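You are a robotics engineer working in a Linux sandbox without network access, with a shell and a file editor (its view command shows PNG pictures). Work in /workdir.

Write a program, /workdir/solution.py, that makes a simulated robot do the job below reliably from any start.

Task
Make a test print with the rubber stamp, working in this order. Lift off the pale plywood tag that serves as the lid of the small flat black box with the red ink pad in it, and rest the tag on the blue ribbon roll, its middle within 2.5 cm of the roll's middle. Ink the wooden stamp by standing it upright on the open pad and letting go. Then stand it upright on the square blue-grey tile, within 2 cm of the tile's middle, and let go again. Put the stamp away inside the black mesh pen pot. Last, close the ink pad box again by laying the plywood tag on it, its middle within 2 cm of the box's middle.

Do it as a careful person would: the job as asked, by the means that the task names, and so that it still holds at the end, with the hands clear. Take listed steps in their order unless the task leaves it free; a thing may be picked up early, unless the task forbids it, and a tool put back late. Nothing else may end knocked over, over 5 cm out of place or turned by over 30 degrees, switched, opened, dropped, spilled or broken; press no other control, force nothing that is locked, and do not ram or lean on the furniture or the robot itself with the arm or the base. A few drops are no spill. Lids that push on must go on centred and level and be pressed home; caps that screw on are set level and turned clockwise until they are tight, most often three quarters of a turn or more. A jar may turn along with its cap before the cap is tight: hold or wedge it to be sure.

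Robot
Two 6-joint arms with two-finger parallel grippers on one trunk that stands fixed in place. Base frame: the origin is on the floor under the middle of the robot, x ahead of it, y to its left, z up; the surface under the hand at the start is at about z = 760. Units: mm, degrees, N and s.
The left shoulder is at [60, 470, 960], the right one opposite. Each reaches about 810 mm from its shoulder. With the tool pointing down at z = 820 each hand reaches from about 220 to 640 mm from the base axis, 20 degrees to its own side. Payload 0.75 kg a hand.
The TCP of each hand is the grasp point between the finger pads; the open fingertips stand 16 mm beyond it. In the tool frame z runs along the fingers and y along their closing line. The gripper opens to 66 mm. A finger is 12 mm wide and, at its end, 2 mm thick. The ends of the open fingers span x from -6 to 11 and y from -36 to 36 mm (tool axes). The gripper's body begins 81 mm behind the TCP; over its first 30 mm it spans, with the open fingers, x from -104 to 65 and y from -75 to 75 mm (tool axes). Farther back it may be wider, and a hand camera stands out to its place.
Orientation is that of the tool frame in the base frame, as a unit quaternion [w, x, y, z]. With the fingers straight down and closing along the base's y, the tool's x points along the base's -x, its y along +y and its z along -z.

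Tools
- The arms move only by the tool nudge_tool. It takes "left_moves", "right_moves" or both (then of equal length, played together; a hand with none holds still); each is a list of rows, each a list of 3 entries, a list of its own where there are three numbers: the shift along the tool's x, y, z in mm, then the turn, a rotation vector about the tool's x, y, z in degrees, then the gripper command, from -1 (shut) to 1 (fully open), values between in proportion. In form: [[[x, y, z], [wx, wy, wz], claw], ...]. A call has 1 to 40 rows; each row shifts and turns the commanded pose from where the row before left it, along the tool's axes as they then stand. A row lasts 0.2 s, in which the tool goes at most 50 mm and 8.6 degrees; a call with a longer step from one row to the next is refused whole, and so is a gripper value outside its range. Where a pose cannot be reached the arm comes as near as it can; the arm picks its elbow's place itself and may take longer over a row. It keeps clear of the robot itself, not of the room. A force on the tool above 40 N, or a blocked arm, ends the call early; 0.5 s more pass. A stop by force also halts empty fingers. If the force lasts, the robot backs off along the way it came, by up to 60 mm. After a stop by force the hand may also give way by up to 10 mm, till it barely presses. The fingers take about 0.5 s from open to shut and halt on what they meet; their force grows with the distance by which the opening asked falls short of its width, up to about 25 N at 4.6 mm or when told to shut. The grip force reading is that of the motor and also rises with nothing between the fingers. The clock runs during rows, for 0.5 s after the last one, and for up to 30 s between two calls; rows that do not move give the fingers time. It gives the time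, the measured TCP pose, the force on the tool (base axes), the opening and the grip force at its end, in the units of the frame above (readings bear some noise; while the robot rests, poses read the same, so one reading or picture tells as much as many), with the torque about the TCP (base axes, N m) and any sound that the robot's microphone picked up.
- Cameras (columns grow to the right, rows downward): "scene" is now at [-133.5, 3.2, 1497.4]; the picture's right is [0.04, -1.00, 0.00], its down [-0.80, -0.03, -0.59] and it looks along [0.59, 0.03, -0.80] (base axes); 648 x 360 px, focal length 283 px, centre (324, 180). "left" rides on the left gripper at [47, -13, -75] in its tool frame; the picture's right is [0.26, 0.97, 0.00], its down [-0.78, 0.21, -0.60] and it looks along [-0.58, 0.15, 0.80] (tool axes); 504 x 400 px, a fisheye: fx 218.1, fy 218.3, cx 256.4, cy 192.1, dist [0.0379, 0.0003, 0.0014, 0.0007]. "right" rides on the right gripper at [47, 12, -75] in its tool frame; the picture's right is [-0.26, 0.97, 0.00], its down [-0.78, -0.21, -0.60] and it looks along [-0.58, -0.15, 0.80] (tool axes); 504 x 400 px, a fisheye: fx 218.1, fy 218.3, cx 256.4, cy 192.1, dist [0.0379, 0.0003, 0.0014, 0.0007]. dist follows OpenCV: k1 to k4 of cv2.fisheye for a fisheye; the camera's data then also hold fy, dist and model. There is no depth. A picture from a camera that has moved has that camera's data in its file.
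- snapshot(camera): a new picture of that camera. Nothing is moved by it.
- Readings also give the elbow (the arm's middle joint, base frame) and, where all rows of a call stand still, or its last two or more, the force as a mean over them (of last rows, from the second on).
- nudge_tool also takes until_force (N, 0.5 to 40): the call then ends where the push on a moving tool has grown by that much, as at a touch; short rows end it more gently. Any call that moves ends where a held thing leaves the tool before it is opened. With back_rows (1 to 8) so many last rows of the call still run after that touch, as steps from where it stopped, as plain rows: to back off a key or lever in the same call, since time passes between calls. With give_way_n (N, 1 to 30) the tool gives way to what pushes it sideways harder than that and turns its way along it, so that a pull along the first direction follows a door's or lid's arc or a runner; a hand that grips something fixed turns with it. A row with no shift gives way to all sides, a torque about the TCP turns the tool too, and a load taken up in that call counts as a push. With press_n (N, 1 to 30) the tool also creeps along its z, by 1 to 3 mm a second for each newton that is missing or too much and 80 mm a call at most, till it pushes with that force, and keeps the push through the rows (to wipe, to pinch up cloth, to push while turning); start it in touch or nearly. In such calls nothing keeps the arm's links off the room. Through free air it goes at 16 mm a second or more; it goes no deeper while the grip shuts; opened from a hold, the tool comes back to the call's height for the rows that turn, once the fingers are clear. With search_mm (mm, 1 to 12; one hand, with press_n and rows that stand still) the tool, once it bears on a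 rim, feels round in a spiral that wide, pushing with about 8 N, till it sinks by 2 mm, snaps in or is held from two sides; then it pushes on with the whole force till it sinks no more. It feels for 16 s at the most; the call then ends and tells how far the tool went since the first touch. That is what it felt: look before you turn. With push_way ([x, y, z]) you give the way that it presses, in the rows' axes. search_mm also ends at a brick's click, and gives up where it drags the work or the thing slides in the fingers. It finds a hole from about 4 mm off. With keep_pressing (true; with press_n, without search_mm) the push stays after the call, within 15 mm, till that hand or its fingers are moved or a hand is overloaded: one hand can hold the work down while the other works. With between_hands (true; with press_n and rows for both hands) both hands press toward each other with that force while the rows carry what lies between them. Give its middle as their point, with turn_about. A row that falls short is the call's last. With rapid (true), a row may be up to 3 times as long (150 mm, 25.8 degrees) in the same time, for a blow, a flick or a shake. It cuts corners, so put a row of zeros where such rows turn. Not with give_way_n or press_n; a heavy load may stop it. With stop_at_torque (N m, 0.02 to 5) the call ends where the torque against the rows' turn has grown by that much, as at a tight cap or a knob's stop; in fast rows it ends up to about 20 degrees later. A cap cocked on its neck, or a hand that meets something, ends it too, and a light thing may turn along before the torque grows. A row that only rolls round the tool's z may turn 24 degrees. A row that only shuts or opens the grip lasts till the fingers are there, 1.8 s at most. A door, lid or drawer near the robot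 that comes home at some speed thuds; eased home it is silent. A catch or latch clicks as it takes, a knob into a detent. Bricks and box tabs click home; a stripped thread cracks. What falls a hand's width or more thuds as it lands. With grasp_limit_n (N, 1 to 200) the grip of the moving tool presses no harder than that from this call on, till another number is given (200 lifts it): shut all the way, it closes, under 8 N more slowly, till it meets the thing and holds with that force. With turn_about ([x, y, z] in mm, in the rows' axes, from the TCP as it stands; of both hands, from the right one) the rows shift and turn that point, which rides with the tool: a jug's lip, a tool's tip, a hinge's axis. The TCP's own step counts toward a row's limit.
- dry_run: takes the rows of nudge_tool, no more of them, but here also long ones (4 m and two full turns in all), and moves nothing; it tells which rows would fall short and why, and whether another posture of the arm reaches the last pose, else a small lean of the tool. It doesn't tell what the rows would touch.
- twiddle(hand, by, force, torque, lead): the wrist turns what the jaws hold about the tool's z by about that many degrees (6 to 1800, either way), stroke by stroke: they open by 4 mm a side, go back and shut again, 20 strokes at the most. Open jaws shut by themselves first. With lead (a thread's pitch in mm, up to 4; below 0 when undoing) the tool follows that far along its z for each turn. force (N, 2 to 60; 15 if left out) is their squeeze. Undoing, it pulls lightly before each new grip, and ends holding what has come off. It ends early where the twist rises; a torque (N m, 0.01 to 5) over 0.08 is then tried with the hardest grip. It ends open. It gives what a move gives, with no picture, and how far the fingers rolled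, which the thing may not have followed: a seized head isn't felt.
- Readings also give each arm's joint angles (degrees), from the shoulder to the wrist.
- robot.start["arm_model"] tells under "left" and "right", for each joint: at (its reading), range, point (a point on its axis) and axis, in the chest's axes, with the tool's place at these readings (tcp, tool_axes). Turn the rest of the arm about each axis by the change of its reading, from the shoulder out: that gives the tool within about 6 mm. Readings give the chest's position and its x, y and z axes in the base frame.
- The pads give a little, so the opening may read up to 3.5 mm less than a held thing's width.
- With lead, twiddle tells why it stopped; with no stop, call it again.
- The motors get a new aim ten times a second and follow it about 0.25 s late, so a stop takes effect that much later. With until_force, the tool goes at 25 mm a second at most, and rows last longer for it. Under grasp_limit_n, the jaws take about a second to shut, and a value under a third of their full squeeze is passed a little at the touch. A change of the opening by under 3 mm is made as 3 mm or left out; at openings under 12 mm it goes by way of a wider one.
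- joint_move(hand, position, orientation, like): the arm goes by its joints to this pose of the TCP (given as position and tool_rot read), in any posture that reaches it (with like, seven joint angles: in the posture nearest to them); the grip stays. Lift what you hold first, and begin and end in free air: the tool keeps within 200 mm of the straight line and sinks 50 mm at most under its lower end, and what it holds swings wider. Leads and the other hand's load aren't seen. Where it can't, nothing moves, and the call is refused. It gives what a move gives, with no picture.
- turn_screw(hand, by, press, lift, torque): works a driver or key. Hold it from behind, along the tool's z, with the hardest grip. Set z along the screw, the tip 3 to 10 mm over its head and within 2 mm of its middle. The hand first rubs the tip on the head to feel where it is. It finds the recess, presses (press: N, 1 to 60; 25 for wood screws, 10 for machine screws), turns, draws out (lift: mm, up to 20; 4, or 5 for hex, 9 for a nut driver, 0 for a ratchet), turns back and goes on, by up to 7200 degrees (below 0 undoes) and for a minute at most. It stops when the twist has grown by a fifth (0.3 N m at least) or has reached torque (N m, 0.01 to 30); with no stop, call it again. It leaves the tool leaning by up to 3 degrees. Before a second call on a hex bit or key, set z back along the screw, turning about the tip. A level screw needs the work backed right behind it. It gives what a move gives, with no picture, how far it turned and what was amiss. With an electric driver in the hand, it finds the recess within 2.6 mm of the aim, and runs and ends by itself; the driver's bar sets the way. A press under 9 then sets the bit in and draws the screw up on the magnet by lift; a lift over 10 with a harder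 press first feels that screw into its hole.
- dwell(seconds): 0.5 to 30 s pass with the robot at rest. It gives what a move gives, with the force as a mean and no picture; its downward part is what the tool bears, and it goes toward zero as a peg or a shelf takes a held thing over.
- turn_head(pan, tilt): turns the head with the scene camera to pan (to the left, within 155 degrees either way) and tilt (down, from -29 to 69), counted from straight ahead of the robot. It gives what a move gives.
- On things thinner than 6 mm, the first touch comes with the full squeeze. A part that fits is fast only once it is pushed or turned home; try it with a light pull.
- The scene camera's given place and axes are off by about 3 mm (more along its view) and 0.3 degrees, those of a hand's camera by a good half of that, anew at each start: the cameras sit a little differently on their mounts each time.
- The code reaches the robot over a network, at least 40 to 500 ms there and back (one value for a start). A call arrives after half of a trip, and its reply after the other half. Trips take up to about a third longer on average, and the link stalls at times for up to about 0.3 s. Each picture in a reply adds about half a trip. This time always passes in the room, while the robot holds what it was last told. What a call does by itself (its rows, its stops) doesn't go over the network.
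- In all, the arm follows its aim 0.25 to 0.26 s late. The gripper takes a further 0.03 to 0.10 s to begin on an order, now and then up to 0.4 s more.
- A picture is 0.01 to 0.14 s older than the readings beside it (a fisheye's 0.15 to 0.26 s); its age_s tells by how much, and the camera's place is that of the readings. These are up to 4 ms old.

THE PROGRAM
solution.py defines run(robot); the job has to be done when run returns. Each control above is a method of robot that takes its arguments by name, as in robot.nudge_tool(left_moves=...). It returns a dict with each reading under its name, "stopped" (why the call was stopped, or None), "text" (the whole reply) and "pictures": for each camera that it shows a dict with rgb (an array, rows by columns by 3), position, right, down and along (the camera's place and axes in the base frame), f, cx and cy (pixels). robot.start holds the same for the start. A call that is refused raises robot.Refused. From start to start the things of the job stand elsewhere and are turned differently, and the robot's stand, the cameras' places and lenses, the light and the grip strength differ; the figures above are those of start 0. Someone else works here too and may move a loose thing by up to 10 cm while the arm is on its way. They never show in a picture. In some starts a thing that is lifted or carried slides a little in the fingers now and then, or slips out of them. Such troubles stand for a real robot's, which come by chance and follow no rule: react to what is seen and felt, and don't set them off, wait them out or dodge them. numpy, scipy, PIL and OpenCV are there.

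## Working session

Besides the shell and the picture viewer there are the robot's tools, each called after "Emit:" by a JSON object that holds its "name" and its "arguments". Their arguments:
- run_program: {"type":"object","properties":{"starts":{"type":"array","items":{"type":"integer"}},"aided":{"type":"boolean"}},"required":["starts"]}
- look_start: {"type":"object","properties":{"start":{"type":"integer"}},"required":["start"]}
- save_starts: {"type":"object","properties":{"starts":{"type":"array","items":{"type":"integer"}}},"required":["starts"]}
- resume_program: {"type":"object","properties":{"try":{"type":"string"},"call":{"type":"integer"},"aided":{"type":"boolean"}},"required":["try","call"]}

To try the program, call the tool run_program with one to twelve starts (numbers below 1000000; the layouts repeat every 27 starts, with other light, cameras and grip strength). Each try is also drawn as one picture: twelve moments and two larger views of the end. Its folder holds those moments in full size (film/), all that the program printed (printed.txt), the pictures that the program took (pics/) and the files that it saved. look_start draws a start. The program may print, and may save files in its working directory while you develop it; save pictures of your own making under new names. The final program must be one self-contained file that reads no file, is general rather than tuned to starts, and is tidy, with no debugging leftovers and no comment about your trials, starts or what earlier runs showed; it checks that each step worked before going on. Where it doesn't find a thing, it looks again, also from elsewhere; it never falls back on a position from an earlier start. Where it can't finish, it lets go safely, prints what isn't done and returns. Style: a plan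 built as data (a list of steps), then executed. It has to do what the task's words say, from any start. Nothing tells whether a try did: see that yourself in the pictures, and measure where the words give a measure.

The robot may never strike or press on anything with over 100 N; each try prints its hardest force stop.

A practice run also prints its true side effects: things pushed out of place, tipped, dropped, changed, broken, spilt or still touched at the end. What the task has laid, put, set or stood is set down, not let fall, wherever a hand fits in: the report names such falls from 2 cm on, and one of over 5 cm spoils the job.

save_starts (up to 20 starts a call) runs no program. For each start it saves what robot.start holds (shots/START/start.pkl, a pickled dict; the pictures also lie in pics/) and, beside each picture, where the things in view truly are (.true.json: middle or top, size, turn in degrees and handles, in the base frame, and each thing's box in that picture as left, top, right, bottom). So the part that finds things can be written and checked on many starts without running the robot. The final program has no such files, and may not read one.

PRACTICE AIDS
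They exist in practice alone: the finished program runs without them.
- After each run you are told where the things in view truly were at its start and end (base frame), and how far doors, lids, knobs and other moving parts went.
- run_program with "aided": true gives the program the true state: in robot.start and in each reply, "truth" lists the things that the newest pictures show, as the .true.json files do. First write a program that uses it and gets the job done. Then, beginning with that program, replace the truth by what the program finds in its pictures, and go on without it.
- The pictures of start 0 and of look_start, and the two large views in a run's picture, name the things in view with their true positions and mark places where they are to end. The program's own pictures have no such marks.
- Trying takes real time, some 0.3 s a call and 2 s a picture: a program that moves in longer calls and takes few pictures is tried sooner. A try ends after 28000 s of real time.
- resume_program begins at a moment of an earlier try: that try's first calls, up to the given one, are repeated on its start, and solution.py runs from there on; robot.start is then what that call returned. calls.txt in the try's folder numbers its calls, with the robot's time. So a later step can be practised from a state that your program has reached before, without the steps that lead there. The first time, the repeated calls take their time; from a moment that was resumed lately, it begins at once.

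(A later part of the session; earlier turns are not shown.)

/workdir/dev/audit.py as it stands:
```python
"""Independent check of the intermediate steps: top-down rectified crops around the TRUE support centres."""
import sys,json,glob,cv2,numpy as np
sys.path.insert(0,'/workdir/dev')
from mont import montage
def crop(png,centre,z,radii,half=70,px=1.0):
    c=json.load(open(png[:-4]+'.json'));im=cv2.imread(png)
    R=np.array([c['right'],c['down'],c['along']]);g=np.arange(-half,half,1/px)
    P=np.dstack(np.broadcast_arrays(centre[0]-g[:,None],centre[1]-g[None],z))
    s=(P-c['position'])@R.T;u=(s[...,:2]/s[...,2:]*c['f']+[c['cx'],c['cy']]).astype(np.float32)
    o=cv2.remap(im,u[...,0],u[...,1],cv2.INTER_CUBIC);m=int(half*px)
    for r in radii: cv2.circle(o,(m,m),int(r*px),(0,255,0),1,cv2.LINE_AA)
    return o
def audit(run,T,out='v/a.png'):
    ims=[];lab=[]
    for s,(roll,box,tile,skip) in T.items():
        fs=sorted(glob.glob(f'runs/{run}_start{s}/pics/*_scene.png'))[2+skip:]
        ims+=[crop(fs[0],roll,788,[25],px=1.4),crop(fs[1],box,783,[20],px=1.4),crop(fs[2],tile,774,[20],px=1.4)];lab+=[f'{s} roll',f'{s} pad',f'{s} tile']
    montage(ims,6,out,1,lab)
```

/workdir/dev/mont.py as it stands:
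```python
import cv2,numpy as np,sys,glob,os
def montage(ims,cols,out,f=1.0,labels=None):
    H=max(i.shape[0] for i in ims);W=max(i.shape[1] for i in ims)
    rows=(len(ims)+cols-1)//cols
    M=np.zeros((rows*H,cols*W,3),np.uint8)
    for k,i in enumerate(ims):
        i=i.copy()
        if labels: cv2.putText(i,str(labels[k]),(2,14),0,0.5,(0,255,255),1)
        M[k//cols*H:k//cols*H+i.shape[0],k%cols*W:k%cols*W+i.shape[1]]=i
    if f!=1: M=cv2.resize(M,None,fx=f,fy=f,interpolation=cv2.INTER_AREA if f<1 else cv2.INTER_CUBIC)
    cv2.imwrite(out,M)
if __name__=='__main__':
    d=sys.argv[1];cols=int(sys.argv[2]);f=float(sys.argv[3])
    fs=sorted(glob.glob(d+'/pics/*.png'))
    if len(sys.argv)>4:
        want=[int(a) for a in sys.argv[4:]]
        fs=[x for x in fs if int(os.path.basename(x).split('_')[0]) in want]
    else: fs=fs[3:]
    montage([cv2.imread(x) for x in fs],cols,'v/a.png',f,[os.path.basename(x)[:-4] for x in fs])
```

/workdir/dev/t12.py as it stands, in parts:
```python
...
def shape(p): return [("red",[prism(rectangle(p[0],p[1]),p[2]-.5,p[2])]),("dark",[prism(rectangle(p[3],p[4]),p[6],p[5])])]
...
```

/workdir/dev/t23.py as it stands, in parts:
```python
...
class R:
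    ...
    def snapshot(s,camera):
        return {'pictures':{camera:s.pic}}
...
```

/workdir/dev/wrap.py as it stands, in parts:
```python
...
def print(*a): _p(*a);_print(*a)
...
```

View /workdir/v/a.png

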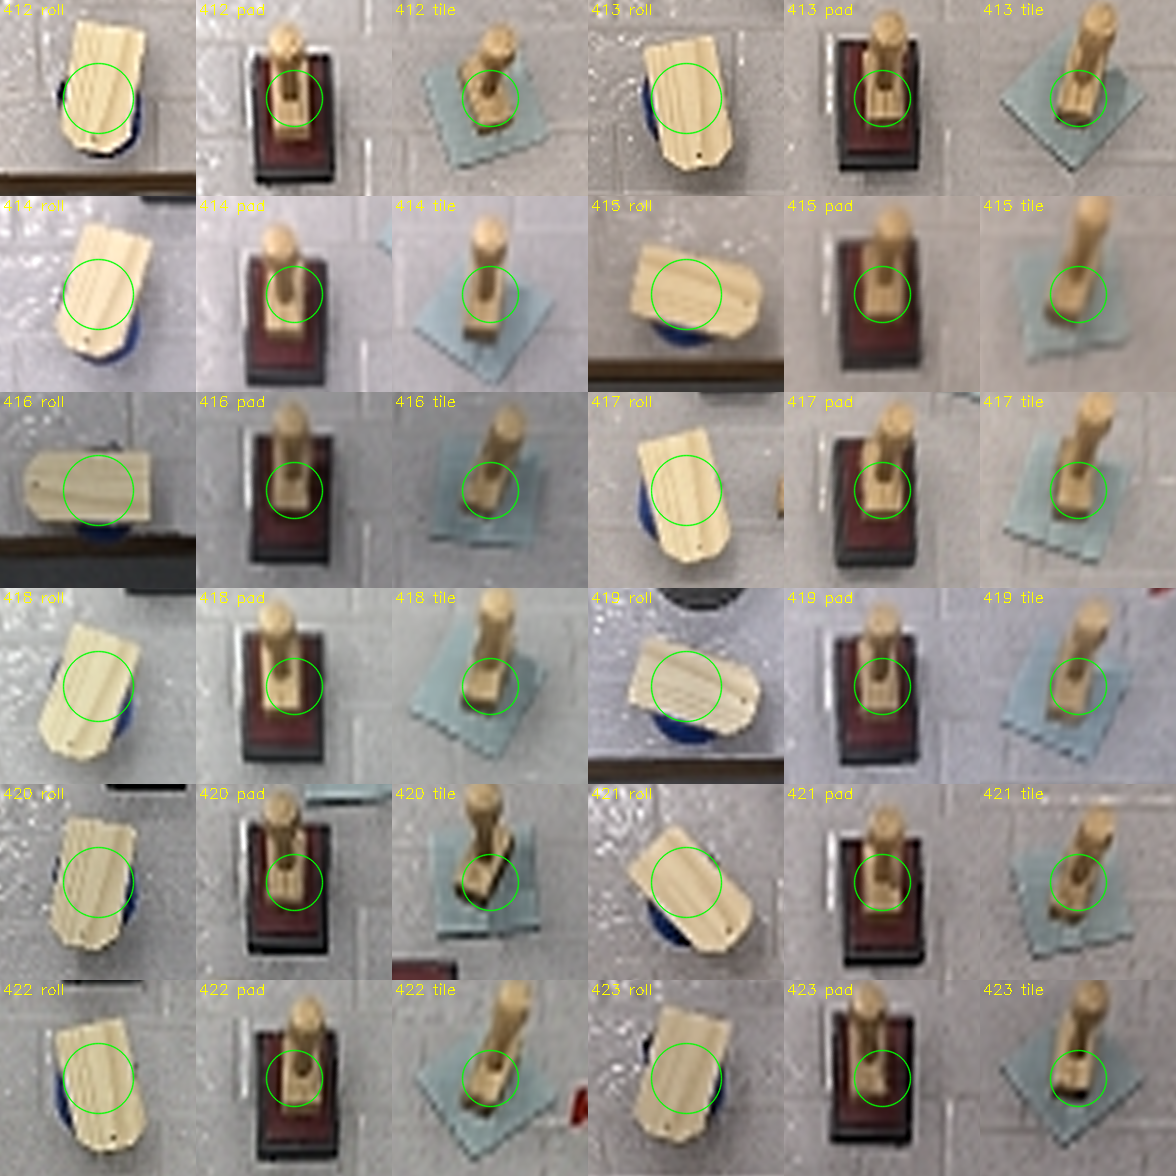

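Emit:
{"name": "run_program", "arguments": {"starts": [424,425,426], "aided": false}}

```text
start 424: the program ran to its end; ended at 298 s after 279 calls; force stops 0; side effects: none; picture: runs/032_start424/film.png
truly, at the start (base frame, mm): plywood gift tag middle [430.0, 0.0, 776.0], turned 0.0 degrees; ribbon roll middle [322.0, 58.0, 772.0], turned -73.0 degrees; rubber stamp middle [338.0, -57.0, 792.0], turned -90.0 degrees; ink pad middle [430.0, 0.0, 767.0], turned 0.0 degrees; drip tile middle [391.0, -260.0, 763.0], turned 53.0 degrees; pen pot middle [441.0, 184.0, 809.0], turned 47.0 degrees; ribbon end middle [345.0, 42.0, 773.0], its own corners [[331.0, 30.0, 760.0], [355.0, 57.0, 760.0], [355.0, 58.0, 785.0], [331.0, 30.0, 785.0]], 17% lying open; ribbon offcut middle [576.0, -249.0, 761.0], its own corners [[560.0, -239.0, 762.0], [565.0, -258.0, 762.0], [590.0, -253.0, 761.0], [588.0, -245.0, 761.0]], 100% lying open; sponge middle [545.0, -330.0, 776.0]; ribbon flower middle [618.0, 194.0, 775.0], turned -90.0 degrees; flower heart middle [526.0, 429.0, 766.0], turned -7.0 degrees; flower heart middle [566.0, 398.0, 766.0], turned 0.0 degrees
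truly, at the end (base frame, mm): plywood gift tag middle [432.0, -5.0, 776.0], turned 4.0 degrees; ribbon roll middle [322.0, 58.0, 772.0], turned -73.0 degrees; rubber stamp middle [442.0, 184.0, 796.0], turned 30.0 degrees; ink pad middle [430.0, -3.0, 767.0], turned 2.0 degrees; drip tile middle [391.0, -260.0, 763.0], turned 53.0 degrees; pen pot middle [441.0, 184.0, 809.0], turned 46.0 degrees; flower heart middle [526.0, 429.0, 766.0], turned -7.0 degrees; sponge middle [545.0, -330.0, 776.0]; flower heart middle [566.0, 398.0, 766.0], turned 0.0 degrees; glued petal middle [636.0, 585.0, 967.0], its own corners [[633.0, 577.0, 959.0], [639.0, 577.0, 979.0], [638.0, 593.0, 979.0], [633.0, 593.0, 959.0]], 38% lying open; glue gun plug middle [570.0, -650.0, 803.0], turned -90.0 degrees; hot glue stick middle [658.0, -345.0, 767.0], turned 0.0 degrees; ribbon end middle [345.0, 42.0, 773.0], its own corners [[331.0, 30.0, 760.0], [355.0, 57.0, 760.0], [355.0, 58.0, 785.0], [331.0, 30.0, 785.0]], 16% lying open; hot glue stick middle [672.0, -345.0, 767.0], turned 0.0 degrees
Done: lift the tag off the box and rest it on the ribbon roll
Done: ink the stamp by standing it on the pad
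Done: stand the stamp on the tile
Done: put the stamp into the pen pot
Done: close the box with the tag

start 425: the program ran to its end; ended at 370 s after 273 calls; force stops 0; side effects: none; picture: runs/032_start425/film.png
truly, at the start (base frame, mm): plywood gift tag middle [430.0, 0.0, 776.0], turned 0.0 degrees; ribbon roll middle [273.0, 117.0, 772.0], turned 146.0 degrees; rubber stamp middle [331.0, -84.0, 792.0], turned -90.0 degrees; ink pad middle [430.0, 0.0, 767.0], turned 0.0 degrees; drip tile middle [360.0, -177.0, 763.0], turned 179.0 degrees; pen pot middle [378.0, 203.0, 809.0], turned -169.0 degrees; ribbon end middle [245.0, 115.0, 773.0], its own corners [[249.0, 133.0, 760.0], [247.0, 96.0, 760.0], [248.0, 96.0, 785.0], [249.0, 133.0, 785.0]], 15% lying open; ribbon offcut middle [576.0, -249.0, 761.0], its own corners [[560.0, -239.0, 762.0], [565.0, -258.0, 762.0], [590.0, -253.0, 761.0], [588.0, -245.0, 761.0]], 100% lying open; sponge middle [545.0, -330.0, 776.0]; ribbon flower middle [618.0, 194.0, 775.0], turned -90.0 degrees; flower heart middle [526.0, 429.0, 766.0], turned -7.0 degrees; flower heart middle [566.0, 398.0, 766.0], turned 0.0 degrees
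truly, at the end (base frame, mm): plywood gift tag middle [430.0, 3.0, 776.0], turned -3.0 degrees; ribbon roll middle [273.0, 117.0, 772.0], turned 146.0 degrees; rubber stamp middle [374.0, 202.0, 796.0], turned -145.0 degrees; ink pad middle [430.0, 2.0, 767.0], turned -1.0 degrees; drip tile middle [361.0, -176.0, 763.0], turned 179.0 degrees; pen pot middle [377.0, 205.0, 809.0], turned -168.0 degrees; flower heart middle [526.0, 429.0, 766.0], turned -7.0 degrees; sponge middle [545.0, -330.0, 776.0]; flower heart middle [566.0, 398.0, 766.0], turned 0.0 degrees; ribbon end middle [245.0, 115.0, 773.0], its own corners [[249.0, 133.0, 760.0], [247.0, 96.0, 760.0], [248.0, 96.0, 785.0], [249.0, 133.0, 785.0]], 15% lying open; hot glue stick middle [658.0, -345.0, 767.0], turned 0.0 degrees; hot glue stick middle [672.0, -345.0, 767.0], turned 0.0 degrees
Done: lift the tag off the box and rest it on the ribbon roll
Done: ink the stamp by standing it on the pad
Done: stand the stamp on the tile
Done: put the stamp into the pen pot
Done: close the box with the tag

start 426: the program ran to its end; ended at 301 s after 271 calls; force stops 0; side effects: none; picture: runs/032_start426/film.png
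truly, at the start (base frame, mm): plywood gift tag middle [430.0, 50.0, 776.0], turned 0.0 degrees; ribbon roll middle [279.0, 50.0, 772.0], turned -20.0 degrees; rubber stamp middle [364.0, -124.0, 792.0], turned -90.0 degrees; ink pad middle [430.0, 50.0, 767.0], turned 0.0 degrees; drip tile middle [558.0, 0.0, 763.0], turned -101.0 degrees; pen pot middle [359.0, 270.0, 809.0], turned 145.0 degrees; ribbon end middle [306.0, 58.0, 773.0], its own corners [[306.0, 40.0, 760.0], [300.0, 76.0, 760.0], [299.0, 76.0, 785.0], [306.0, 40.0, 785.0]], 16% lying open; flower heart middle [526.0, 479.0, 766.0], turned -7.0 degrees; flower heart middle [566.0, 448.0, 766.0], turned 0.0 degrees; ribbon flower middle [618.0, 244.0, 775.0], turned -90.0 degrees; lamp head middle [762.0, 337.0, 1133.0], turned to 0.0 degrees (shut 0.0, open 55.0); ribbon petal middle [675.0, 161.0, 762.0], its own corners [[674.0, 173.0, 761.0], [667.0, 156.0, 762.0], [678.0, 153.0, 761.0], [684.0, 166.0, 761.0]], 100% lying open; ribbon petal middle [697.0, 165.0, 762.0], its own corners [[684.0, 171.0, 760.0], [695.0, 155.0, 762.0], [708.0, 159.0, 766.0], [695.0, 178.0, 763.0]], 100% lying open; ribbon petal middle [707.0, 171.0, 763.0], its own corners [[715.0, 165.0, 765.0], [713.0, 177.0, 764.0], [698.0, 183.0, 760.0], [703.0, 163.0, 762.0]], 100% lying open; glued petal middle [717.0, 236.0, 767.0], its own corners [[691.0, 236.0, 765.0], [733.0, 227.0, 772.0], [727.0, 244.0, 770.0], [708.0, 247.0, 766.0]], 100% lying open
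truly, at the end (base frame, mm): plywood gift tag middle [431.0, 50.0, 776.0], turned 0.0 degrees; ribbon roll middle [279.0, 50.0, 772.0], turned -21.0 degrees; rubber stamp middle [357.0, 275.0, 796.0], turned 33.0 degrees; ink pad middle [430.0, 49.0, 767.0], turned 0.0 degrees; drip tile middle [558.0, 0.0, 763.0], turned -101.0 degrees; pen pot middle [361.0, 273.0, 809.0], turned 146.0 degrees; flower heart middle [526.0, 479.0, 766.0], turned -7.0 degrees; sponge middle [545.0, -280.0, 776.0]; flower heart middle [566.0, 448.0, 766.0], turned 0.0 degrees; ribbon end middle [306.0, 58.0, 773.0], its own corners [[306.0, 40.0, 760.0], [300.0, 76.0, 760.0], [299.0, 76.0, 785.0], [306.0, 40.0, 785.0]], 16% lying open; glued petal middle [636.0, 635.0, 967.0], its own corners [[633.0, 627.0, 959.0], [639.0, 627.0, 979.0], [638.0, 643.0, 979.0], [633.0, 643.0, 959.0]], 38% lying open; hot glue stick middle [658.0, -295.0, 767.0], turned 0.0 degrees; ribbon flower middle [618.0, 244.0, 775.0], turned -90.0 degrees
truly, parts that move: lamp head turns from 0 (shut) to 55 (open) degrees: 0 at the start, 0 to 0 on the way, 0 at the end
Done: lift the tag off the box and rest it on the ribbon roll
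Done: ink the stamp by standing it on the pad
Done: stand the stamp on the tile
Setback: the stamp is not where it was
Done: put the stamp into the pen pot
Done: close the box with the tag
```

```bash
cd /workdir && python - <<'E'
import sys,glob,cv2,os
sys.path.insert(0,'dev')
from mont import montage
ims=[];lab=[]
for d in ('runs/030_start405','runs/031_start414'):
    fs=[f for f in sorted(glob.glob(d+'/pics/*.png')) if 25<=int(os.path.basename(f)[:3])<=39][-3:]
    for f in fs:
        im=cv2.imread(f)
        if im.shape[1]>600: im=cv2.resize(im[90:250,223:425],None,fx=2.5,fy=2.5,interpolation=cv2.INTER_CUBIC)
        ims.append(im);lab.append(d[-3:]+' '+os.path.basename(f)[:-4])
montage(ims,3,'v/b.png',0.75,lab)
E
```

```text
(no output)
```

View /workdir/v/b.png

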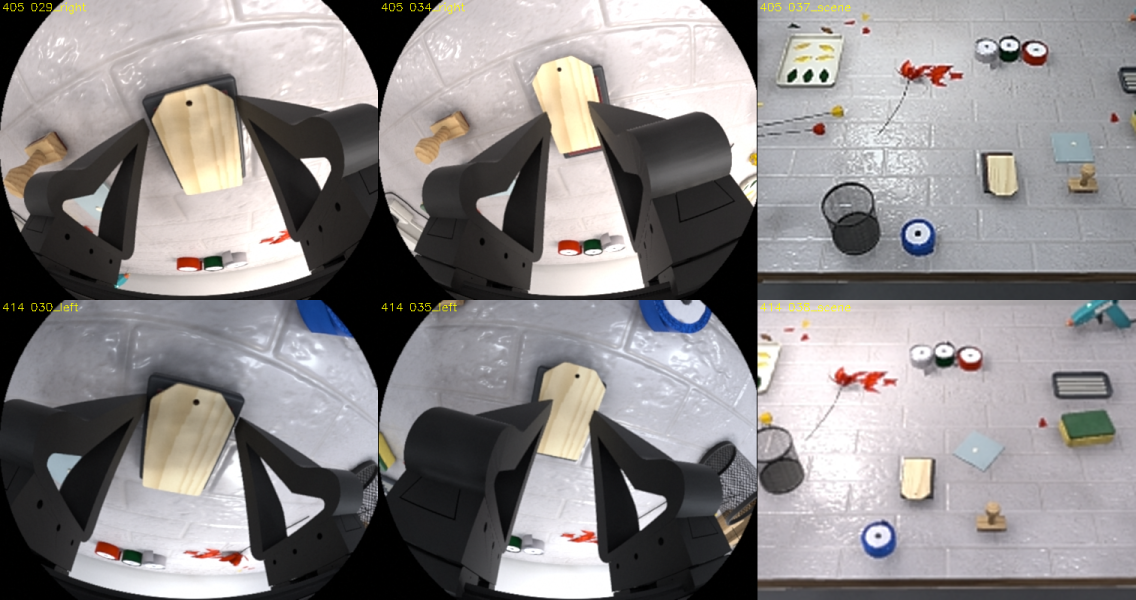

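```bash
cd /workdir && for s in 424 425 426; do echo $s $(ls runs/032_start$s/pics | grep scene.png | cut -c1-3); done; ls runs/032_start426/pics | grep png | tr '\n' ' '
python - <<'E'
import sys,glob,cv2,os
sys.path.insert(0,'dev')
from audit import *
audit('032',{424:((322,58),(430,0),(391,-260),0),425:((273,117),(430,0),(360,-177),0),426:((279,50),(430,50),(558,0),0)})
ims=[];lab=[]
fs=[f for f in sorted(glob.glob('runs/032_start426/pics/*.png')) if 145<=int(os.path.basename(f)[:3])<=235][:16]
for f in fs:
    im=cv2.imread(f)
    if im.shape[1]>600: im=cv2.resize(im[90:250,223:425],None,fx=2.5,fy=2.5,interpolation=cv2.INTER_CUBIC)
    ims.append(im);lab.append(os.path.basename(f)[:-4])
montage(ims,4,'v/b.png',0.65,lab)
E
```

```text
424 000 007 054 104 155 211 265 312
425 000 007 054 105 158 208 264 309
426 000 007 058 106 153 203 259 304
000_left.png 000_right.png 000_scene.png 002_left.png 005_right.png 007_scene.png 012_left.png 020_left.png 030_left.png 035_left.png 055_left.png 058_scene.png 063_left.png 068_left.png 078_left.png 084_left.png 090_left.png 103_left.png 106_scene.png 111_right.png 116_right.png 126_right.png 131_right.png 138_right.png 150_right.png 153_scene.png 157_left.png 163_left.png 172_left.png 177_left.png 184_left.png 200_left.png 203_scene.png 207_left.png 215_left.png 224_left.png 229_left.png 235_left.png 243_left.png 256_left.png 259_scene.png 263_left.png 270_left.png 280_left.png 284_left.png 301_left.png 304_scene.png 
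```

View /workdir/v/a.png

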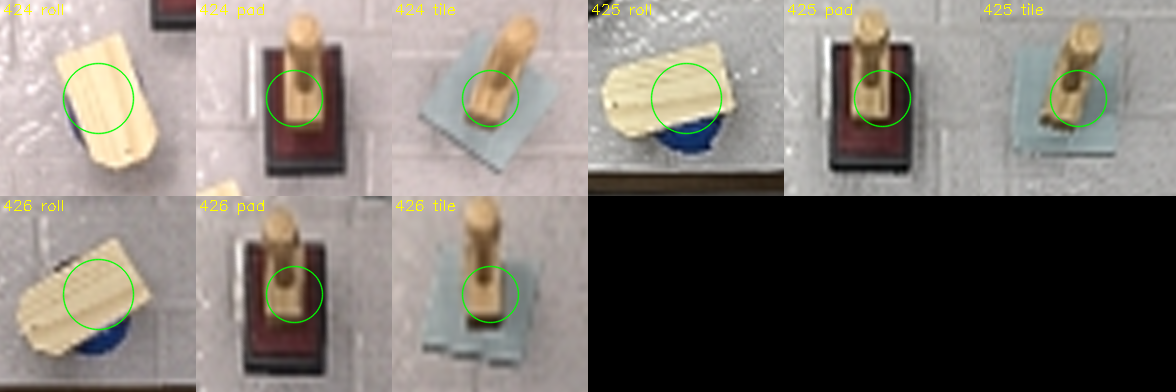

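View /workdir/v/b.png

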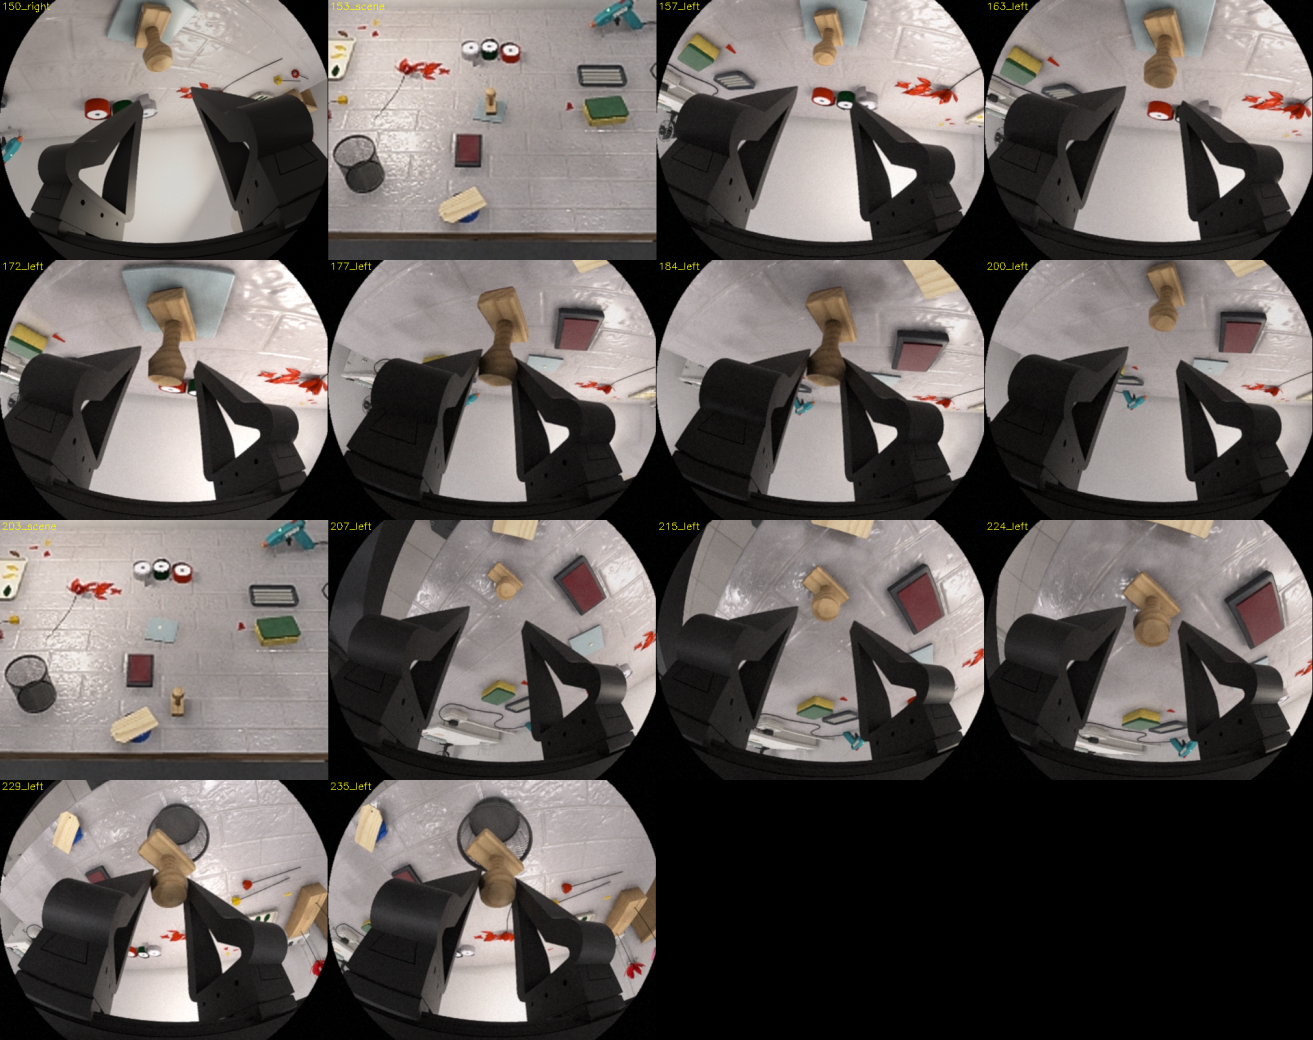

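```bash
cd /workdir && python - <<'E'
import sys,glob,cv2,os
sys.path.insert(0,'dev')
from mont import montage
ims=[];lab=[]
for n in ('243_left','256_left','259_scene'):
    im=cv2.imread(f'runs/032_start426/pics/{n}.png')
    if im.shape[1]>600: im=cv2.resize(im[90:250,203:405],None,fx=2.5,fy=2.5,interpolation=cv2.INTER_CUBIC)
    ims.append(im);lab.append(n)
montage(ims,3,'v/b.png',0.8,lab)
E
cmp solution.py runs/032_start426/solution.py && echo "solution.py is the tested file"; grep -l "Not done" runs/03[012]_start*/printed.txt; grep -H Setback runs/03[012]_start*/printed.txt; for d in runs/03[012]_start*; do ls $d/pics | grep -c scene.png; done | sort | uniq -c
```

```text
solution.py is the tested file
runs/030_start405/printed.txt:Setback: the tag slipped out of the fingers
runs/031_start414/printed.txt:Setback: the tag slipped out of the fingers
runs/032_start426/printed.txt:Setback: the stamp is not where it was
      1 7
     24 8
      2 9
```

View /workdir/v/b.png

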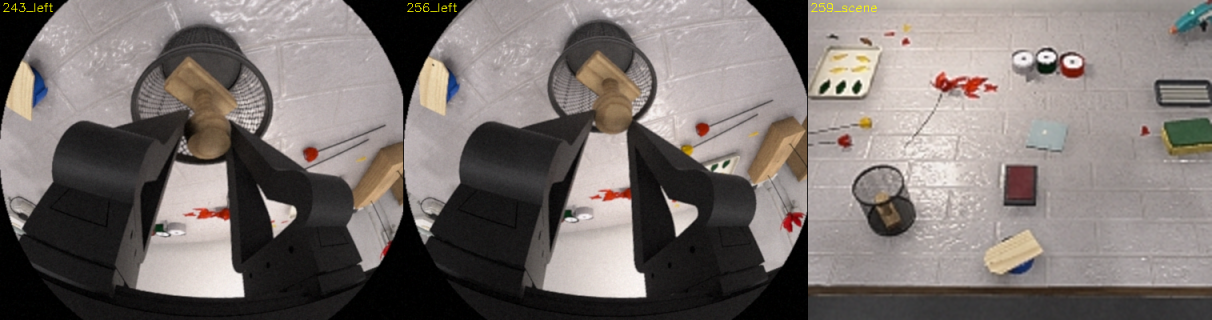

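```bash
cd /workdir && sed -n 236,260p runs/032_start426/calls.txt | tr '\n' ';'; echo; python - <<'E'
import sys,glob,cv2,os
sys.path.insert(0,'dev')
from mont import montage
ims=[];lab=[]
for d in sorted(glob.glob('runs/03[012]_start*')):
    fs=sorted(glob.glob(d+'/pics/*.png'))
    sc=[i for i,f in enumerate(fs) if f.endswith('scene.png')]
    f=fs[sc[-2]-1]
    ims.append(cv2.imread(f)[0:260,120:400]);lab.append(d[-3:]+' '+os.path.basename(f)[:-4])
montage(ims,7,'v/b.png',0.68,lab)
E
ls dev; cat dev/wrap.py
```

```text
236 263.9 s dry_run;237 265.6 s nudge_tool;238 265.7 s dry_run;239 267.0 s nudge_tool;240 267.2 s snapshot;241 267.6 s dry_run;242 269.0 s nudge_tool;243 269.2 s dry_run;244 270.3 s nudge_tool;245 270.4 s dry_run;246 271.5 s nudge_tool;247 271.7 s dry_run;248 272.8 s nudge_tool;249 272.9 s snapshot;250 275.1 s nudge_tool;251 277.2 s nudge_tool;252 281.2 s nudge_tool;253 281.4 s snapshot;254 282.8 s nudge_tool;255 283.0 s dry_run;256 284.7 s nudge_tool;257 284.8 s dry_run;258 286.3 s nudge_tool;259 286.5 s dry_run;260 287.6 s nudge_tool;
audit.py
base.py
cal.py
ed.py
faults.py
final_v3.py
final_v4.py
jts.py
kin.py
leantest.py
lib.py
miss.py
mont.py
moves.py
over.py
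pics.py
replay.py
rows.py
scan.py
sliptest.py
src_v1
src_v2
src_v3
stats.py
t1.py
t10.py
t11.py
t12.py
t13.py
t14.py
t15.py
t16.py
t17.py
t18.py
t19.py
t2.py
t20.py
t21.py
t22.py
t23.py
t24.py
t25.py
t3.py
t4.py
t5.py
t6.py
t7.py
t8.py
t9.py
tagtest.py
unused.py
vis0.py
wrap.py


# ---- development only
import pickle, traceback, zlib
np.set_printoptions(suppress=True, precision=1, linewidth=200)
_LOG=[];_OUT=[]
def _p(*a): _OUT.append(f'[{len(_LOG)}] '+' '.join(str(x) for x in a))
class _Rec:
    def __init__(s,r): s._r=r;s.start=r.start;s.Refused=r.Refused
    def __getattr__(s,n):
        def f(**k):
            rep=getattr(s._r,n)(**k);c=dict(rep)
            c['pictures']={a:{**b,'rgb':cv2.imencode('.png',np.asarray(b['rgb'],np.uint8))[1]} for a,b in (rep.get('pictures') or {}).items()}
            _LOG.append((n,k,c))
            if rep.get('stopped'): _p('STOPPED',rep['stopped'])
            return rep
        return f
_T=[];_fit=fit
def fit(view,bodies,*a,**k): _fit(view,bodies,*a,**k);_T.append(bodies)
def _wrap(cls,name,after):
    f=getattr(cls,name)
    def g(self,*a,**k):
        try: r=f(self,*a,**k)
        except Setback as e: after(self,None,*a,**k);raise
        after(self,r,*a,**k);return r
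    setattr(cls,name,g)
def _ms(B): return ' '.join(f'{b.thing.name[:4]}:{b.matched}/{b.visible}' for b in B if b.visible)
def _ps(P): return f'{P[:3,3]} y{np.degrees(np.arctan2(P[1,0],P[0,0])):.0f} l{lean_of(P):.0f}'
_R=[];_ST=[]
_wrap(Bench,'register',lambda s,r,*a,**k:_R.append(r))
def _look(s,r,arm,focus,*a,**k):
    if _R: _p(' look',arm.name,focus and focus.name,_ms(max(_R,key=lambda x:x[0])[2].values()),f'x{len(_R)} err',arm.error,_ps(s.poses[focus]) if focus in s.poses else '')
    _R.clear();_T.clear()
    _ST.append((len(_LOG),arm.name,arm.pose,arm.mount,arm.gap,arm.load and arm.load.name,arm.grasp,{t.name:P for t,P in s.poses.items()},focus and focus.name))
_wrap(Bench,'look',_look)
def _load(s,r):
    B=[b[0] for b in _T if b[0].thing is s.load and len(b)==1][-40:];_T.clear()
    _p(' load',_ms([max(B,key=lambda b:b.match*b.matched)]),'gap',s.gap,'grasp',s.grasp[:3,3],'z',s.grasp[:3,2]*57.3)
_wrap(Arm,'check_load',_load)
_wrap(Arm,'calibrate',lambda s,r:_p('calib',_ms(_T[-1]),s.mount[:3,3]))
def _note(s,r,v,things):
    _T.clear()
    if things: _p('survey' if not v.close else 'handnote',' | '.join(f'{t.name[:4]}{"" if t in s.seen else "?"} {_ps(s.poses[t]) if t in s.poses else ""}' for t in things))
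_wrap(Bench,'note',_note)
_wrap(Arm,'lower',lambda s,r,t,**k:_p('  lower',twist_between(t,s.pose),'lead',(s.read-s.aim)[:3,3]))
_wrap(Arm,'grip',lambda s,r,o:_p('  grip',o,s.gap,s.pose[:3,3]))
_plan=plan_move
def plan_move(b,t,o):
    m=_plan(b,t,o)
    _p('PLAN',*((m.arm.name,t.name,'->',m.onto and m.onto.name,f'cost {m.cost:.1f} grasp',m.grasp[:3,3],f'lean {lean_of(m.grasp):.0f}',_ps(m.berth)) if m else ('none',t.name)));return m
_print=print
def print(*a): _p(*a);_print(*a)
_run=run;_RNG=[None]
def run(robot):
    _RNG[0]=np.random.default_rng(zlib.crc32(np.asarray(robot.start['pictures']['scene']['rgb']).tobytes()))
    try: _run(_Rec(robot))
    except Exception: _p(traceback.format_exc());_print(traceback.format_exc()[-600:])
    finally:
        pickle.dump((dict(robot.start),_LOG),open('log.pkl','wb'));pickle.dump(_ST,open('st.pkl','wb'));open('dbg.txt','w').write('\n'.join(_OUT)+'\n')
```

View /workdir/v/b.png

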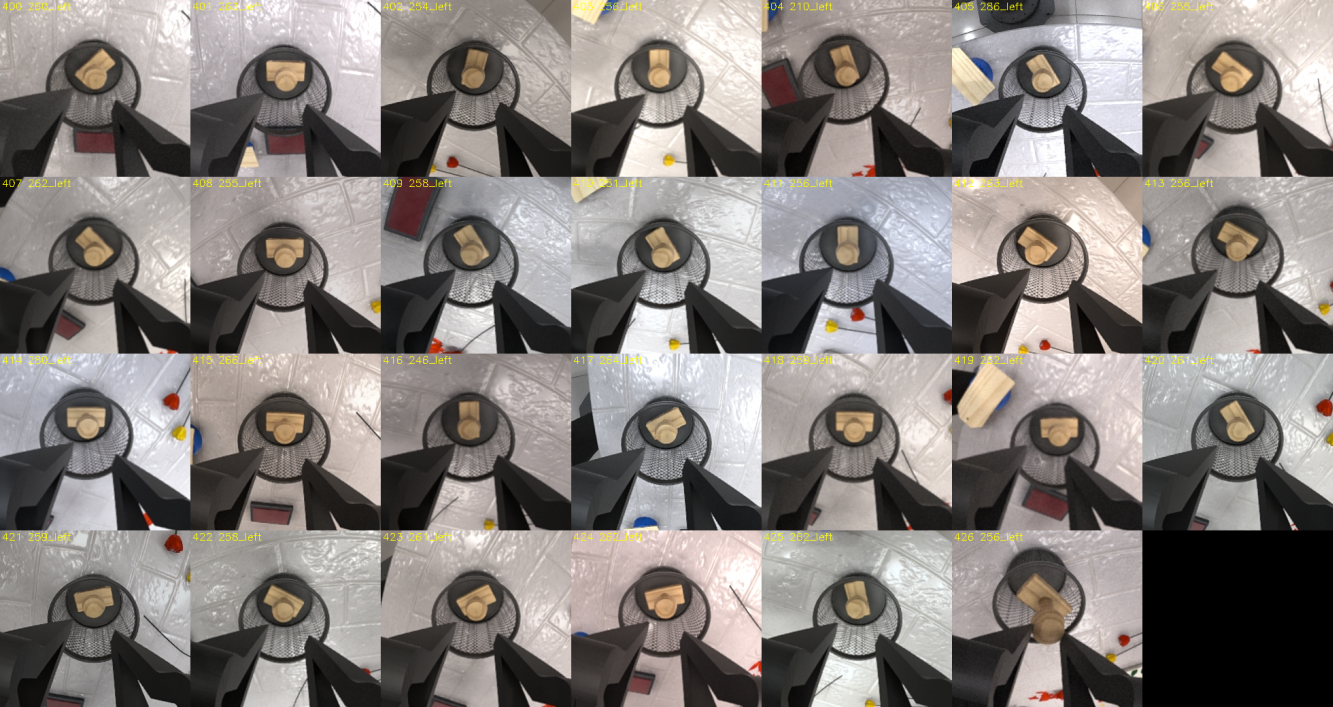

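```bash
cd /workdir && grep -n snapshot runs/032_start426/calls.txt | tail -14 | cut -d: -f2 | tr '\n' ';'; echo; sed -n 210,234p runs/032_start426/calls.txt | tr '\n' ';'; echo; for d in runs/03[012]_start*; do python - $d <<'E'
import sys
L=[l.split() for l in open(sys.argv[1]+'/calls.txt')]
sn=[i for i,l in enumerate(L) if l[3]=='snapshot']
i=sn[-8];j=i-1
while L[j][3]=='nudge_tool': j-=1
print(sys.argv[1][-3:],i-j-1,end=' | ')
E
done; cat dev/replay.py | head -40
```

```text
181 207.2 s snapshot;188 212.6 s snapshot;197 218.3 s snapshot;201 227.9 s snapshot;207 232.8 s snapshot;214 238.4 s snapshot;226 249.6 s snapshot;229 255.3 s snapshot;233 261.3 s snapshot;240 267.2 s snapshot;249 272.9 s snapshot;253 281.4 s snapshot;269 295.2 s snapshot;271 300.9 s snapshot;
210 235.0 s dry_run;211 236.6 s nudge_tool;212 236.8 s dry_run;213 238.3 s nudge_tool;214 238.4 s snapshot;215 238.8 s dry_run;216 240.3 s nudge_tool;217 240.4 s dry_run;218 241.5 s nudge_tool;219 241.7 s dry_run;220 242.8 s nudge_tool;221 243.0 s dry_run;222 244.0 s nudge_tool;223 245.3 s nudge_tool;224 246.8 s nudge_tool;225 249.3 s nudge_tool;226 249.6 s snapshot;227 251.6 s nudge_tool;228 255.1 s nudge_tool;229 255.3 s snapshot;230 256.3 s dry_run;231 256.4 s dry_run;232 261.2 s nudge_tool;233 261.3 s snapshot;234 262.0 s dry_run;
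400 3 | 401 3 | 402 1 | 403 3 | 404 3 | 405 3 | 406 3 | 407 3 | 408 3 | 409 3 | 410 1 | 411 3 | 412 3 | 413 3 | 414 3 | 415 3 | 416 3 | 417 3 | 418 3 | 419 3 | 420 3 | 421 1 | 422 3 | 423 3 | 424 4 | 425 3 | 426 4 | # replays a run's replies through solution.py (as long as the calls agree in kind)
import sys,os,glob,pickle,cv2
d=sorted(glob.glob('/workdir/runs/'+sys.argv[1]+'*'))[0]
st,L=pickle.load(open(d+'/log.pkl','rb'))
class Robot:
    start=st;i=0
    class Refused(Exception): pass
    def __getattr__(s,n):
        def f(**k):
            if s.i>=len(L) or L[s.i][0]!=n: raise RuntimeError(f'diverged at {s.i+1}')
            r=dict(L[s.i][2]);s.i+=1
            r['pictures']={a:{**p,'rgb':cv2.imdecode(p['rgb'],1)} for a,p in r['pictures'].items()};return r
        return f
os.makedirs('/workdir/v/replay',exist_ok=True);src=open('/workdir/solution.py').read();os.chdir('/workdir/v/replay')
import time;t=time.process_time()
exec(src);run(Robot());print('cpu',time.process_time()-t)
```

```bash
cd /workdir && cat > solution.py <<'E'
import numpy as np
def show(tag,r):
    print(tag,'pos',r['left_position'],'rot',r['left_tool_rot'],'gap',r['left_finger_gap'],'gf',r['left_grip_force'],'F',r['left_contact_force'])
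    for t in r.get('truth') or []:
        if t['name'] in('rubber stamp','pen pot'): print('   ',t['name'],{k:v for k,v in t.items() if k in('centre','yaw','foot_top_z','tilt','up')})
def run(robot):
    show('start',robot.start)
    show('snap',robot.snapshot(camera='left'))
E
echo probe
```

```text
probe
```

Emit:
{"name": "resume_program", "arguments": {"try": "032_start426", "call": 222, "aided": true}}

```text
start 426: the program crashed; ended at 244 s after 1 calls; force stops 0; side effects: stamp is still touched; pen pot is still touched; picture: runs/033_start426/film.png
truly, at the start (base frame, mm): plywood gift tag middle [430.0, 50.0, 776.0], turned 0.0 degrees; ribbon roll middle [279.0, 50.0, 772.0], turned -20.0 degrees; rubber stamp middle [364.0, -124.0, 792.0], turned -90.0 degrees; ink pad middle [430.0, 50.0, 767.0], turned 0.0 degrees; drip tile middle [558.0, 0.0, 763.0], turned -101.0 degrees; pen pot middle [359.0, 270.0, 809.0], turned 145.0 degrees; ribbon end middle [306.0, 58.0, 773.0], its own corners [[306.0, 40.0, 760.0], [300.0, 76.0, 760.0], [299.0, 76.0, 785.0], [306.0, 40.0, 785.0]], 16% lying open; flower heart middle [526.0, 479.0, 766.0], turned -7.0 degrees; flower heart middle [566.0, 448.0, 766.0], turned 0.0 degrees; ribbon flower middle [618.0, 244.0, 775.0], turned -90.0 degrees; lamp head middle [762.0, 337.0, 1133.0], turned to 0.0 degrees (shut 0.0, open 55.0); ribbon petal middle [675.0, 161.0, 762.0], its own corners [[674.0, 173.0, 761.0], [667.0, 156.0, 762.0], [678.0, 153.0, 761.0], [684.0, 166.0, 761.0]], 100% lying open; ribbon petal middle [697.0, 165.0, 762.0], its own corners [[684.0, 171.0, 760.0], [695.0, 155.0, 762.0], [708.0, 159.0, 766.0], [695.0, 178.0, 763.0]], 100% lying open; ribbon petal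 middle [707.0, 171.0, 763.0], its own corners [[715.0, 165.0, 765.0], [713.0, 177.0, 764.0], [698.0, 183.0, 760.0], [703.0, 163.0, 762.0]], 100% lying open; glued petal middle [717.0, 236.0, 767.0], its own corners [[691.0, 236.0, 765.0], [733.0, 227.0, 772.0], [727.0, 244.0, 770.0], [708.0, 247.0, 766.0]], 100% lying open
truly, at the end (base frame, mm): plywood gift tag middle [275.0, 57.0, 787.0], turned -59.0 degrees; ribbon roll middle [279.0, 50.0, 772.0], turned -20.0 degrees; rubber stamp middle [364.0, 273.0, 815.0], turned 26.0 degrees; ink pad middle [430.0, 49.0, 767.0], turned 0.0 degrees; drip tile middle [558.0, 0.0, 763.0], turned -101.0 degrees; pen pot middle [359.0, 270.0, 809.0], turned 145.0 degrees; ribbon end middle [306.0, 58.0, 773.0], its own corners [[306.0, 40.0, 760.0], [300.0, 76.0, 760.0], [299.0, 76.0, 785.0], [306.0, 40.0, 785.0]], 16% lying open; flower heart middle [526.0, 479.0, 766.0], turned -7.0 degrees; flower heart middle [566.0, 448.0, 766.0], turned 0.0 degrees; ribbon flower middle [618.0, 244.0, 775.0], turned -90.0 degrees; glued petal middle [687.0, 200.0, 774.0], its own corners [[680.0, 209.0, 776.0], [688.0, 188.0, 782.0], [695.0, 187.0, 773.0], [689.0, 213.0, 765.0]], 74% lying open; glued petal middle [695.0, 246.0, 773.0], its own corners [[683.0, 228.0, 767.0], [710.0, 255.0, 773.0], [692.0, 251.0, 780.0], [681.0, 238.0, 776.0]], 81% lying open; ribbon petal middle [675.0, 161.0, 762.0], its own corners [[674.0, 173.0, 761.0], [667.0, 156.0, 762.0], [678.0, 153.0, 761.0], [684.0, 166.0, 761.0]], 100% lying open; ribbon petal middle [697.0, 165.0, 762.0], its own corners [[684.0, 171.0, 760.0], [695.0, 155.0, 762.0], [708.0, 159.0, 766.0], [695.0, 178.0, 763.0]], 100% lying open; sponge middle [545.0, -280.0, 776.0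]; glued petal middle [717.0, 236.0, 767.0], its own corners [[691.0, 236.0, 765.0], [733.0, 227.0, 772.0], [727.0, 244.0, 770.0], [708.0, 247.0, 766.0]], 100% lying open
truly, parts that move: lamp head turns from 0 (shut) to 55 (open) degrees: 0 at the start, 0 to 0 on the way, 0 at the end
start pos [364.2, 264.4, 839.8] rot [0.144, 0.314, 0.937, 0.047] gap 23.5 gf 28.0 F [1.5, -1.2, 8.5]
    rubber stamp {'centre': [364.0, 273.0, 815.0], 'yaw': 26.0, 'tilt': 1, 'foot_top_z': [782.0, 848.0]}
    pen pot {'centre': [359.0, 270.0, 809.0], 'yaw': 145.0, 'tilt': 0, 'foot_top_z': [760.0, 858.0]}
Traceback (most recent call last):
  File "solution.py", line 8, in run
    show('snap',robot.snapshot(camera='left'))
    ~~~~^^^^^^^^^^^^^^^^^^^^^^^^^^^^^^^^^^^^^^
  File "solution.py", line 3, in show
    print(tag,'pos',r['left_position'],'rot',r['left_tool_rot'],'gap',r['left_finger_gap'],'gf',r['left_grip_force'],'F',r['left_contact_force'])
                    ~^^^^^^^^^^^^^^^^^
KeyError: 'left_position'
```

Emit:
{"name": "resume_program", "arguments": {"try": "032_start426", "call": 223, "aided": true}}

```text
start 426: the program crashed; ended at 246 s after 1 calls; force stops 0; side effects: stamp is still touched; pen pot is still touched; picture: runs/034_start426/film.png
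truly, at the start (base frame, mm): plywood gift tag middle [430.0, 50.0, 776.0], turned 0.0 degrees; ribbon roll middle [279.0, 50.0, 772.0], turned -20.0 degrees; rubber stamp middle [364.0, -124.0, 792.0], turned -90.0 degrees; ink pad middle [430.0, 50.0, 767.0], turned 0.0 degrees; drip tile middle [558.0, 0.0, 763.0], turned -101.0 degrees; pen pot middle [359.0, 270.0, 809.0], turned 145.0 degrees; ribbon end middle [306.0, 58.0, 773.0], its own corners [[306.0, 40.0, 760.0], [300.0, 76.0, 760.0], [299.0, 76.0, 785.0], [306.0, 40.0, 785.0]], 16% lying open; flower heart middle [526.0, 479.0, 766.0], turned -7.0 degrees; flower heart middle [566.0, 448.0, 766.0], turned 0.0 degrees; ribbon flower middle [618.0, 244.0, 775.0], turned -90.0 degrees; lamp head middle [762.0, 337.0, 1133.0], turned to 0.0 degrees (shut 0.0, open 55.0); ribbon petal middle [675.0, 161.0, 762.0], its own corners [[674.0, 173.0, 761.0], [667.0, 156.0, 762.0], [678.0, 153.0, 761.0], [684.0, 166.0, 761.0]], 100% lying open; ribbon petal middle [697.0, 165.0, 762.0], its own corners [[684.0, 171.0, 760.0], [695.0, 155.0, 762.0], [708.0, 159.0, 766.0], [695.0, 178.0, 763.0]], 100% lying open; ribbon petal middle [707.0, 171.0, 763.0], its own corners [[715.0, 165.0, 765.0], [713.0, 177.0, 764.0], [698.0, 183.0, 760.0], [703.0, 163.0, 762.0]], 100% lying open; glued petal middle [717.0, 236.0, 767.0], its own corners [[691.0, 236.0, 765.0], [733.0, 227.0, 772.0], [727.0, 244.0, 770.0], [708.0, 247.0, 766.0]], 100% lying open
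truly, at the end (base frame, mm): plywood gift tag middle [275.0, 57.0, 787.0], turned -59.0 degrees; ribbon roll middle [279.0, 50.0, 772.0], turned -20.0 degrees; rubber stamp middle [364.0, 275.0, 798.0], turned 28.0 degrees; ink pad middle [430.0, 49.0, 767.0], turned 0.0 degrees; drip tile middle [558.0, 0.0, 763.0], turned -101.0 degrees; pen pot middle [359.0, 270.0, 809.0], turned 146.0 degrees; ribbon end middle [306.0, 58.0, 773.0], its own corners [[306.0, 40.0, 760.0], [300.0, 76.0, 760.0], [299.0, 76.0, 785.0], [306.0, 40.0, 785.0]], 16% lying open; flower heart middle [526.0, 479.0, 766.0], turned -7.0 degrees; flower heart middle [566.0, 448.0, 766.0], turned 0.0 degrees; ribbon flower middle [618.0, 244.0, 775.0], turned -90.0 degrees; glued petal middle [687.0, 200.0, 774.0], its own corners [[680.0, 209.0, 776.0], [688.0, 188.0, 782.0], [695.0, 187.0, 773.0], [689.0, 213.0, 765.0]], 74% lying open; glued petal middle [695.0, 246.0, 773.0], its own corners [[683.0, 228.0, 767.0], [710.0, 255.0, 773.0], [692.0, 251.0, 780.0], [681.0, 238.0, 776.0]], 81% lying open; ribbon petal middle [675.0, 161.0, 762.0], its own corners [[674.0, 173.0, 761.0], [667.0, 156.0, 762.0], [678.0, 153.0, 761.0], [684.0, 166.0, 761.0]], 100% lying open; ribbon petal middle [697.0, 165.0, 762.0], its own corners [[684.0, 171.0, 760.0], [695.0, 155.0, 762.0], [708.0, 159.0, 766.0], [695.0, 178.0, 763.0]], 100% lying open; sponge middle [545.0, -280.0, 776.0]; glued petal middle [717.0, 236.0, 767.0], its own corners [[691.0, 236.0, 765.0], [733.0, 227.0, 772.0], [727.0, 244.0, 770.0], [708.0, 247.0, 766.0]], 100% lying open
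truly, parts that move: lamp head turns from 0 (shut) to 55 (open) degrees: 0 at the start, 0 to 0 on the way, 0 at the end
start pos [364.9, 264.6, 840.1] rot [0.145, 0.312, 0.938, 0.047] gap 25.8 gf 0.1 F [6.3, -5.2, 4.8]
    rubber stamp {'centre': [364.0, 275.0, 798.0], 'yaw': 28.0, 'tilt': 2, 'foot_top_z': [764.0, 831.0]}
    pen pot {'centre': [359.0, 270.0, 809.0], 'yaw': 146.0, 'tilt': 0, 'foot_top_z': [760.0, 858.0]}
Traceback (most recent call last):
  File "solution.py", line 8, in run
    show('snap',robot.snapshot(camera='left'))
    ~~~~^^^^^^^^^^^^^^^^^^^^^^^^^^^^^^^^^^^^^^
  File "solution.py", line 3, in show
    print(tag,'pos',r['left_position'],'rot',r['left_tool_rot'],'gap',r['left_finger_gap'],'gf',r['left_grip_force'],'F',r['left_contact_force'])
                    ~^^^^^^^^^^^^^^^^^
KeyError: 'left_position'
```

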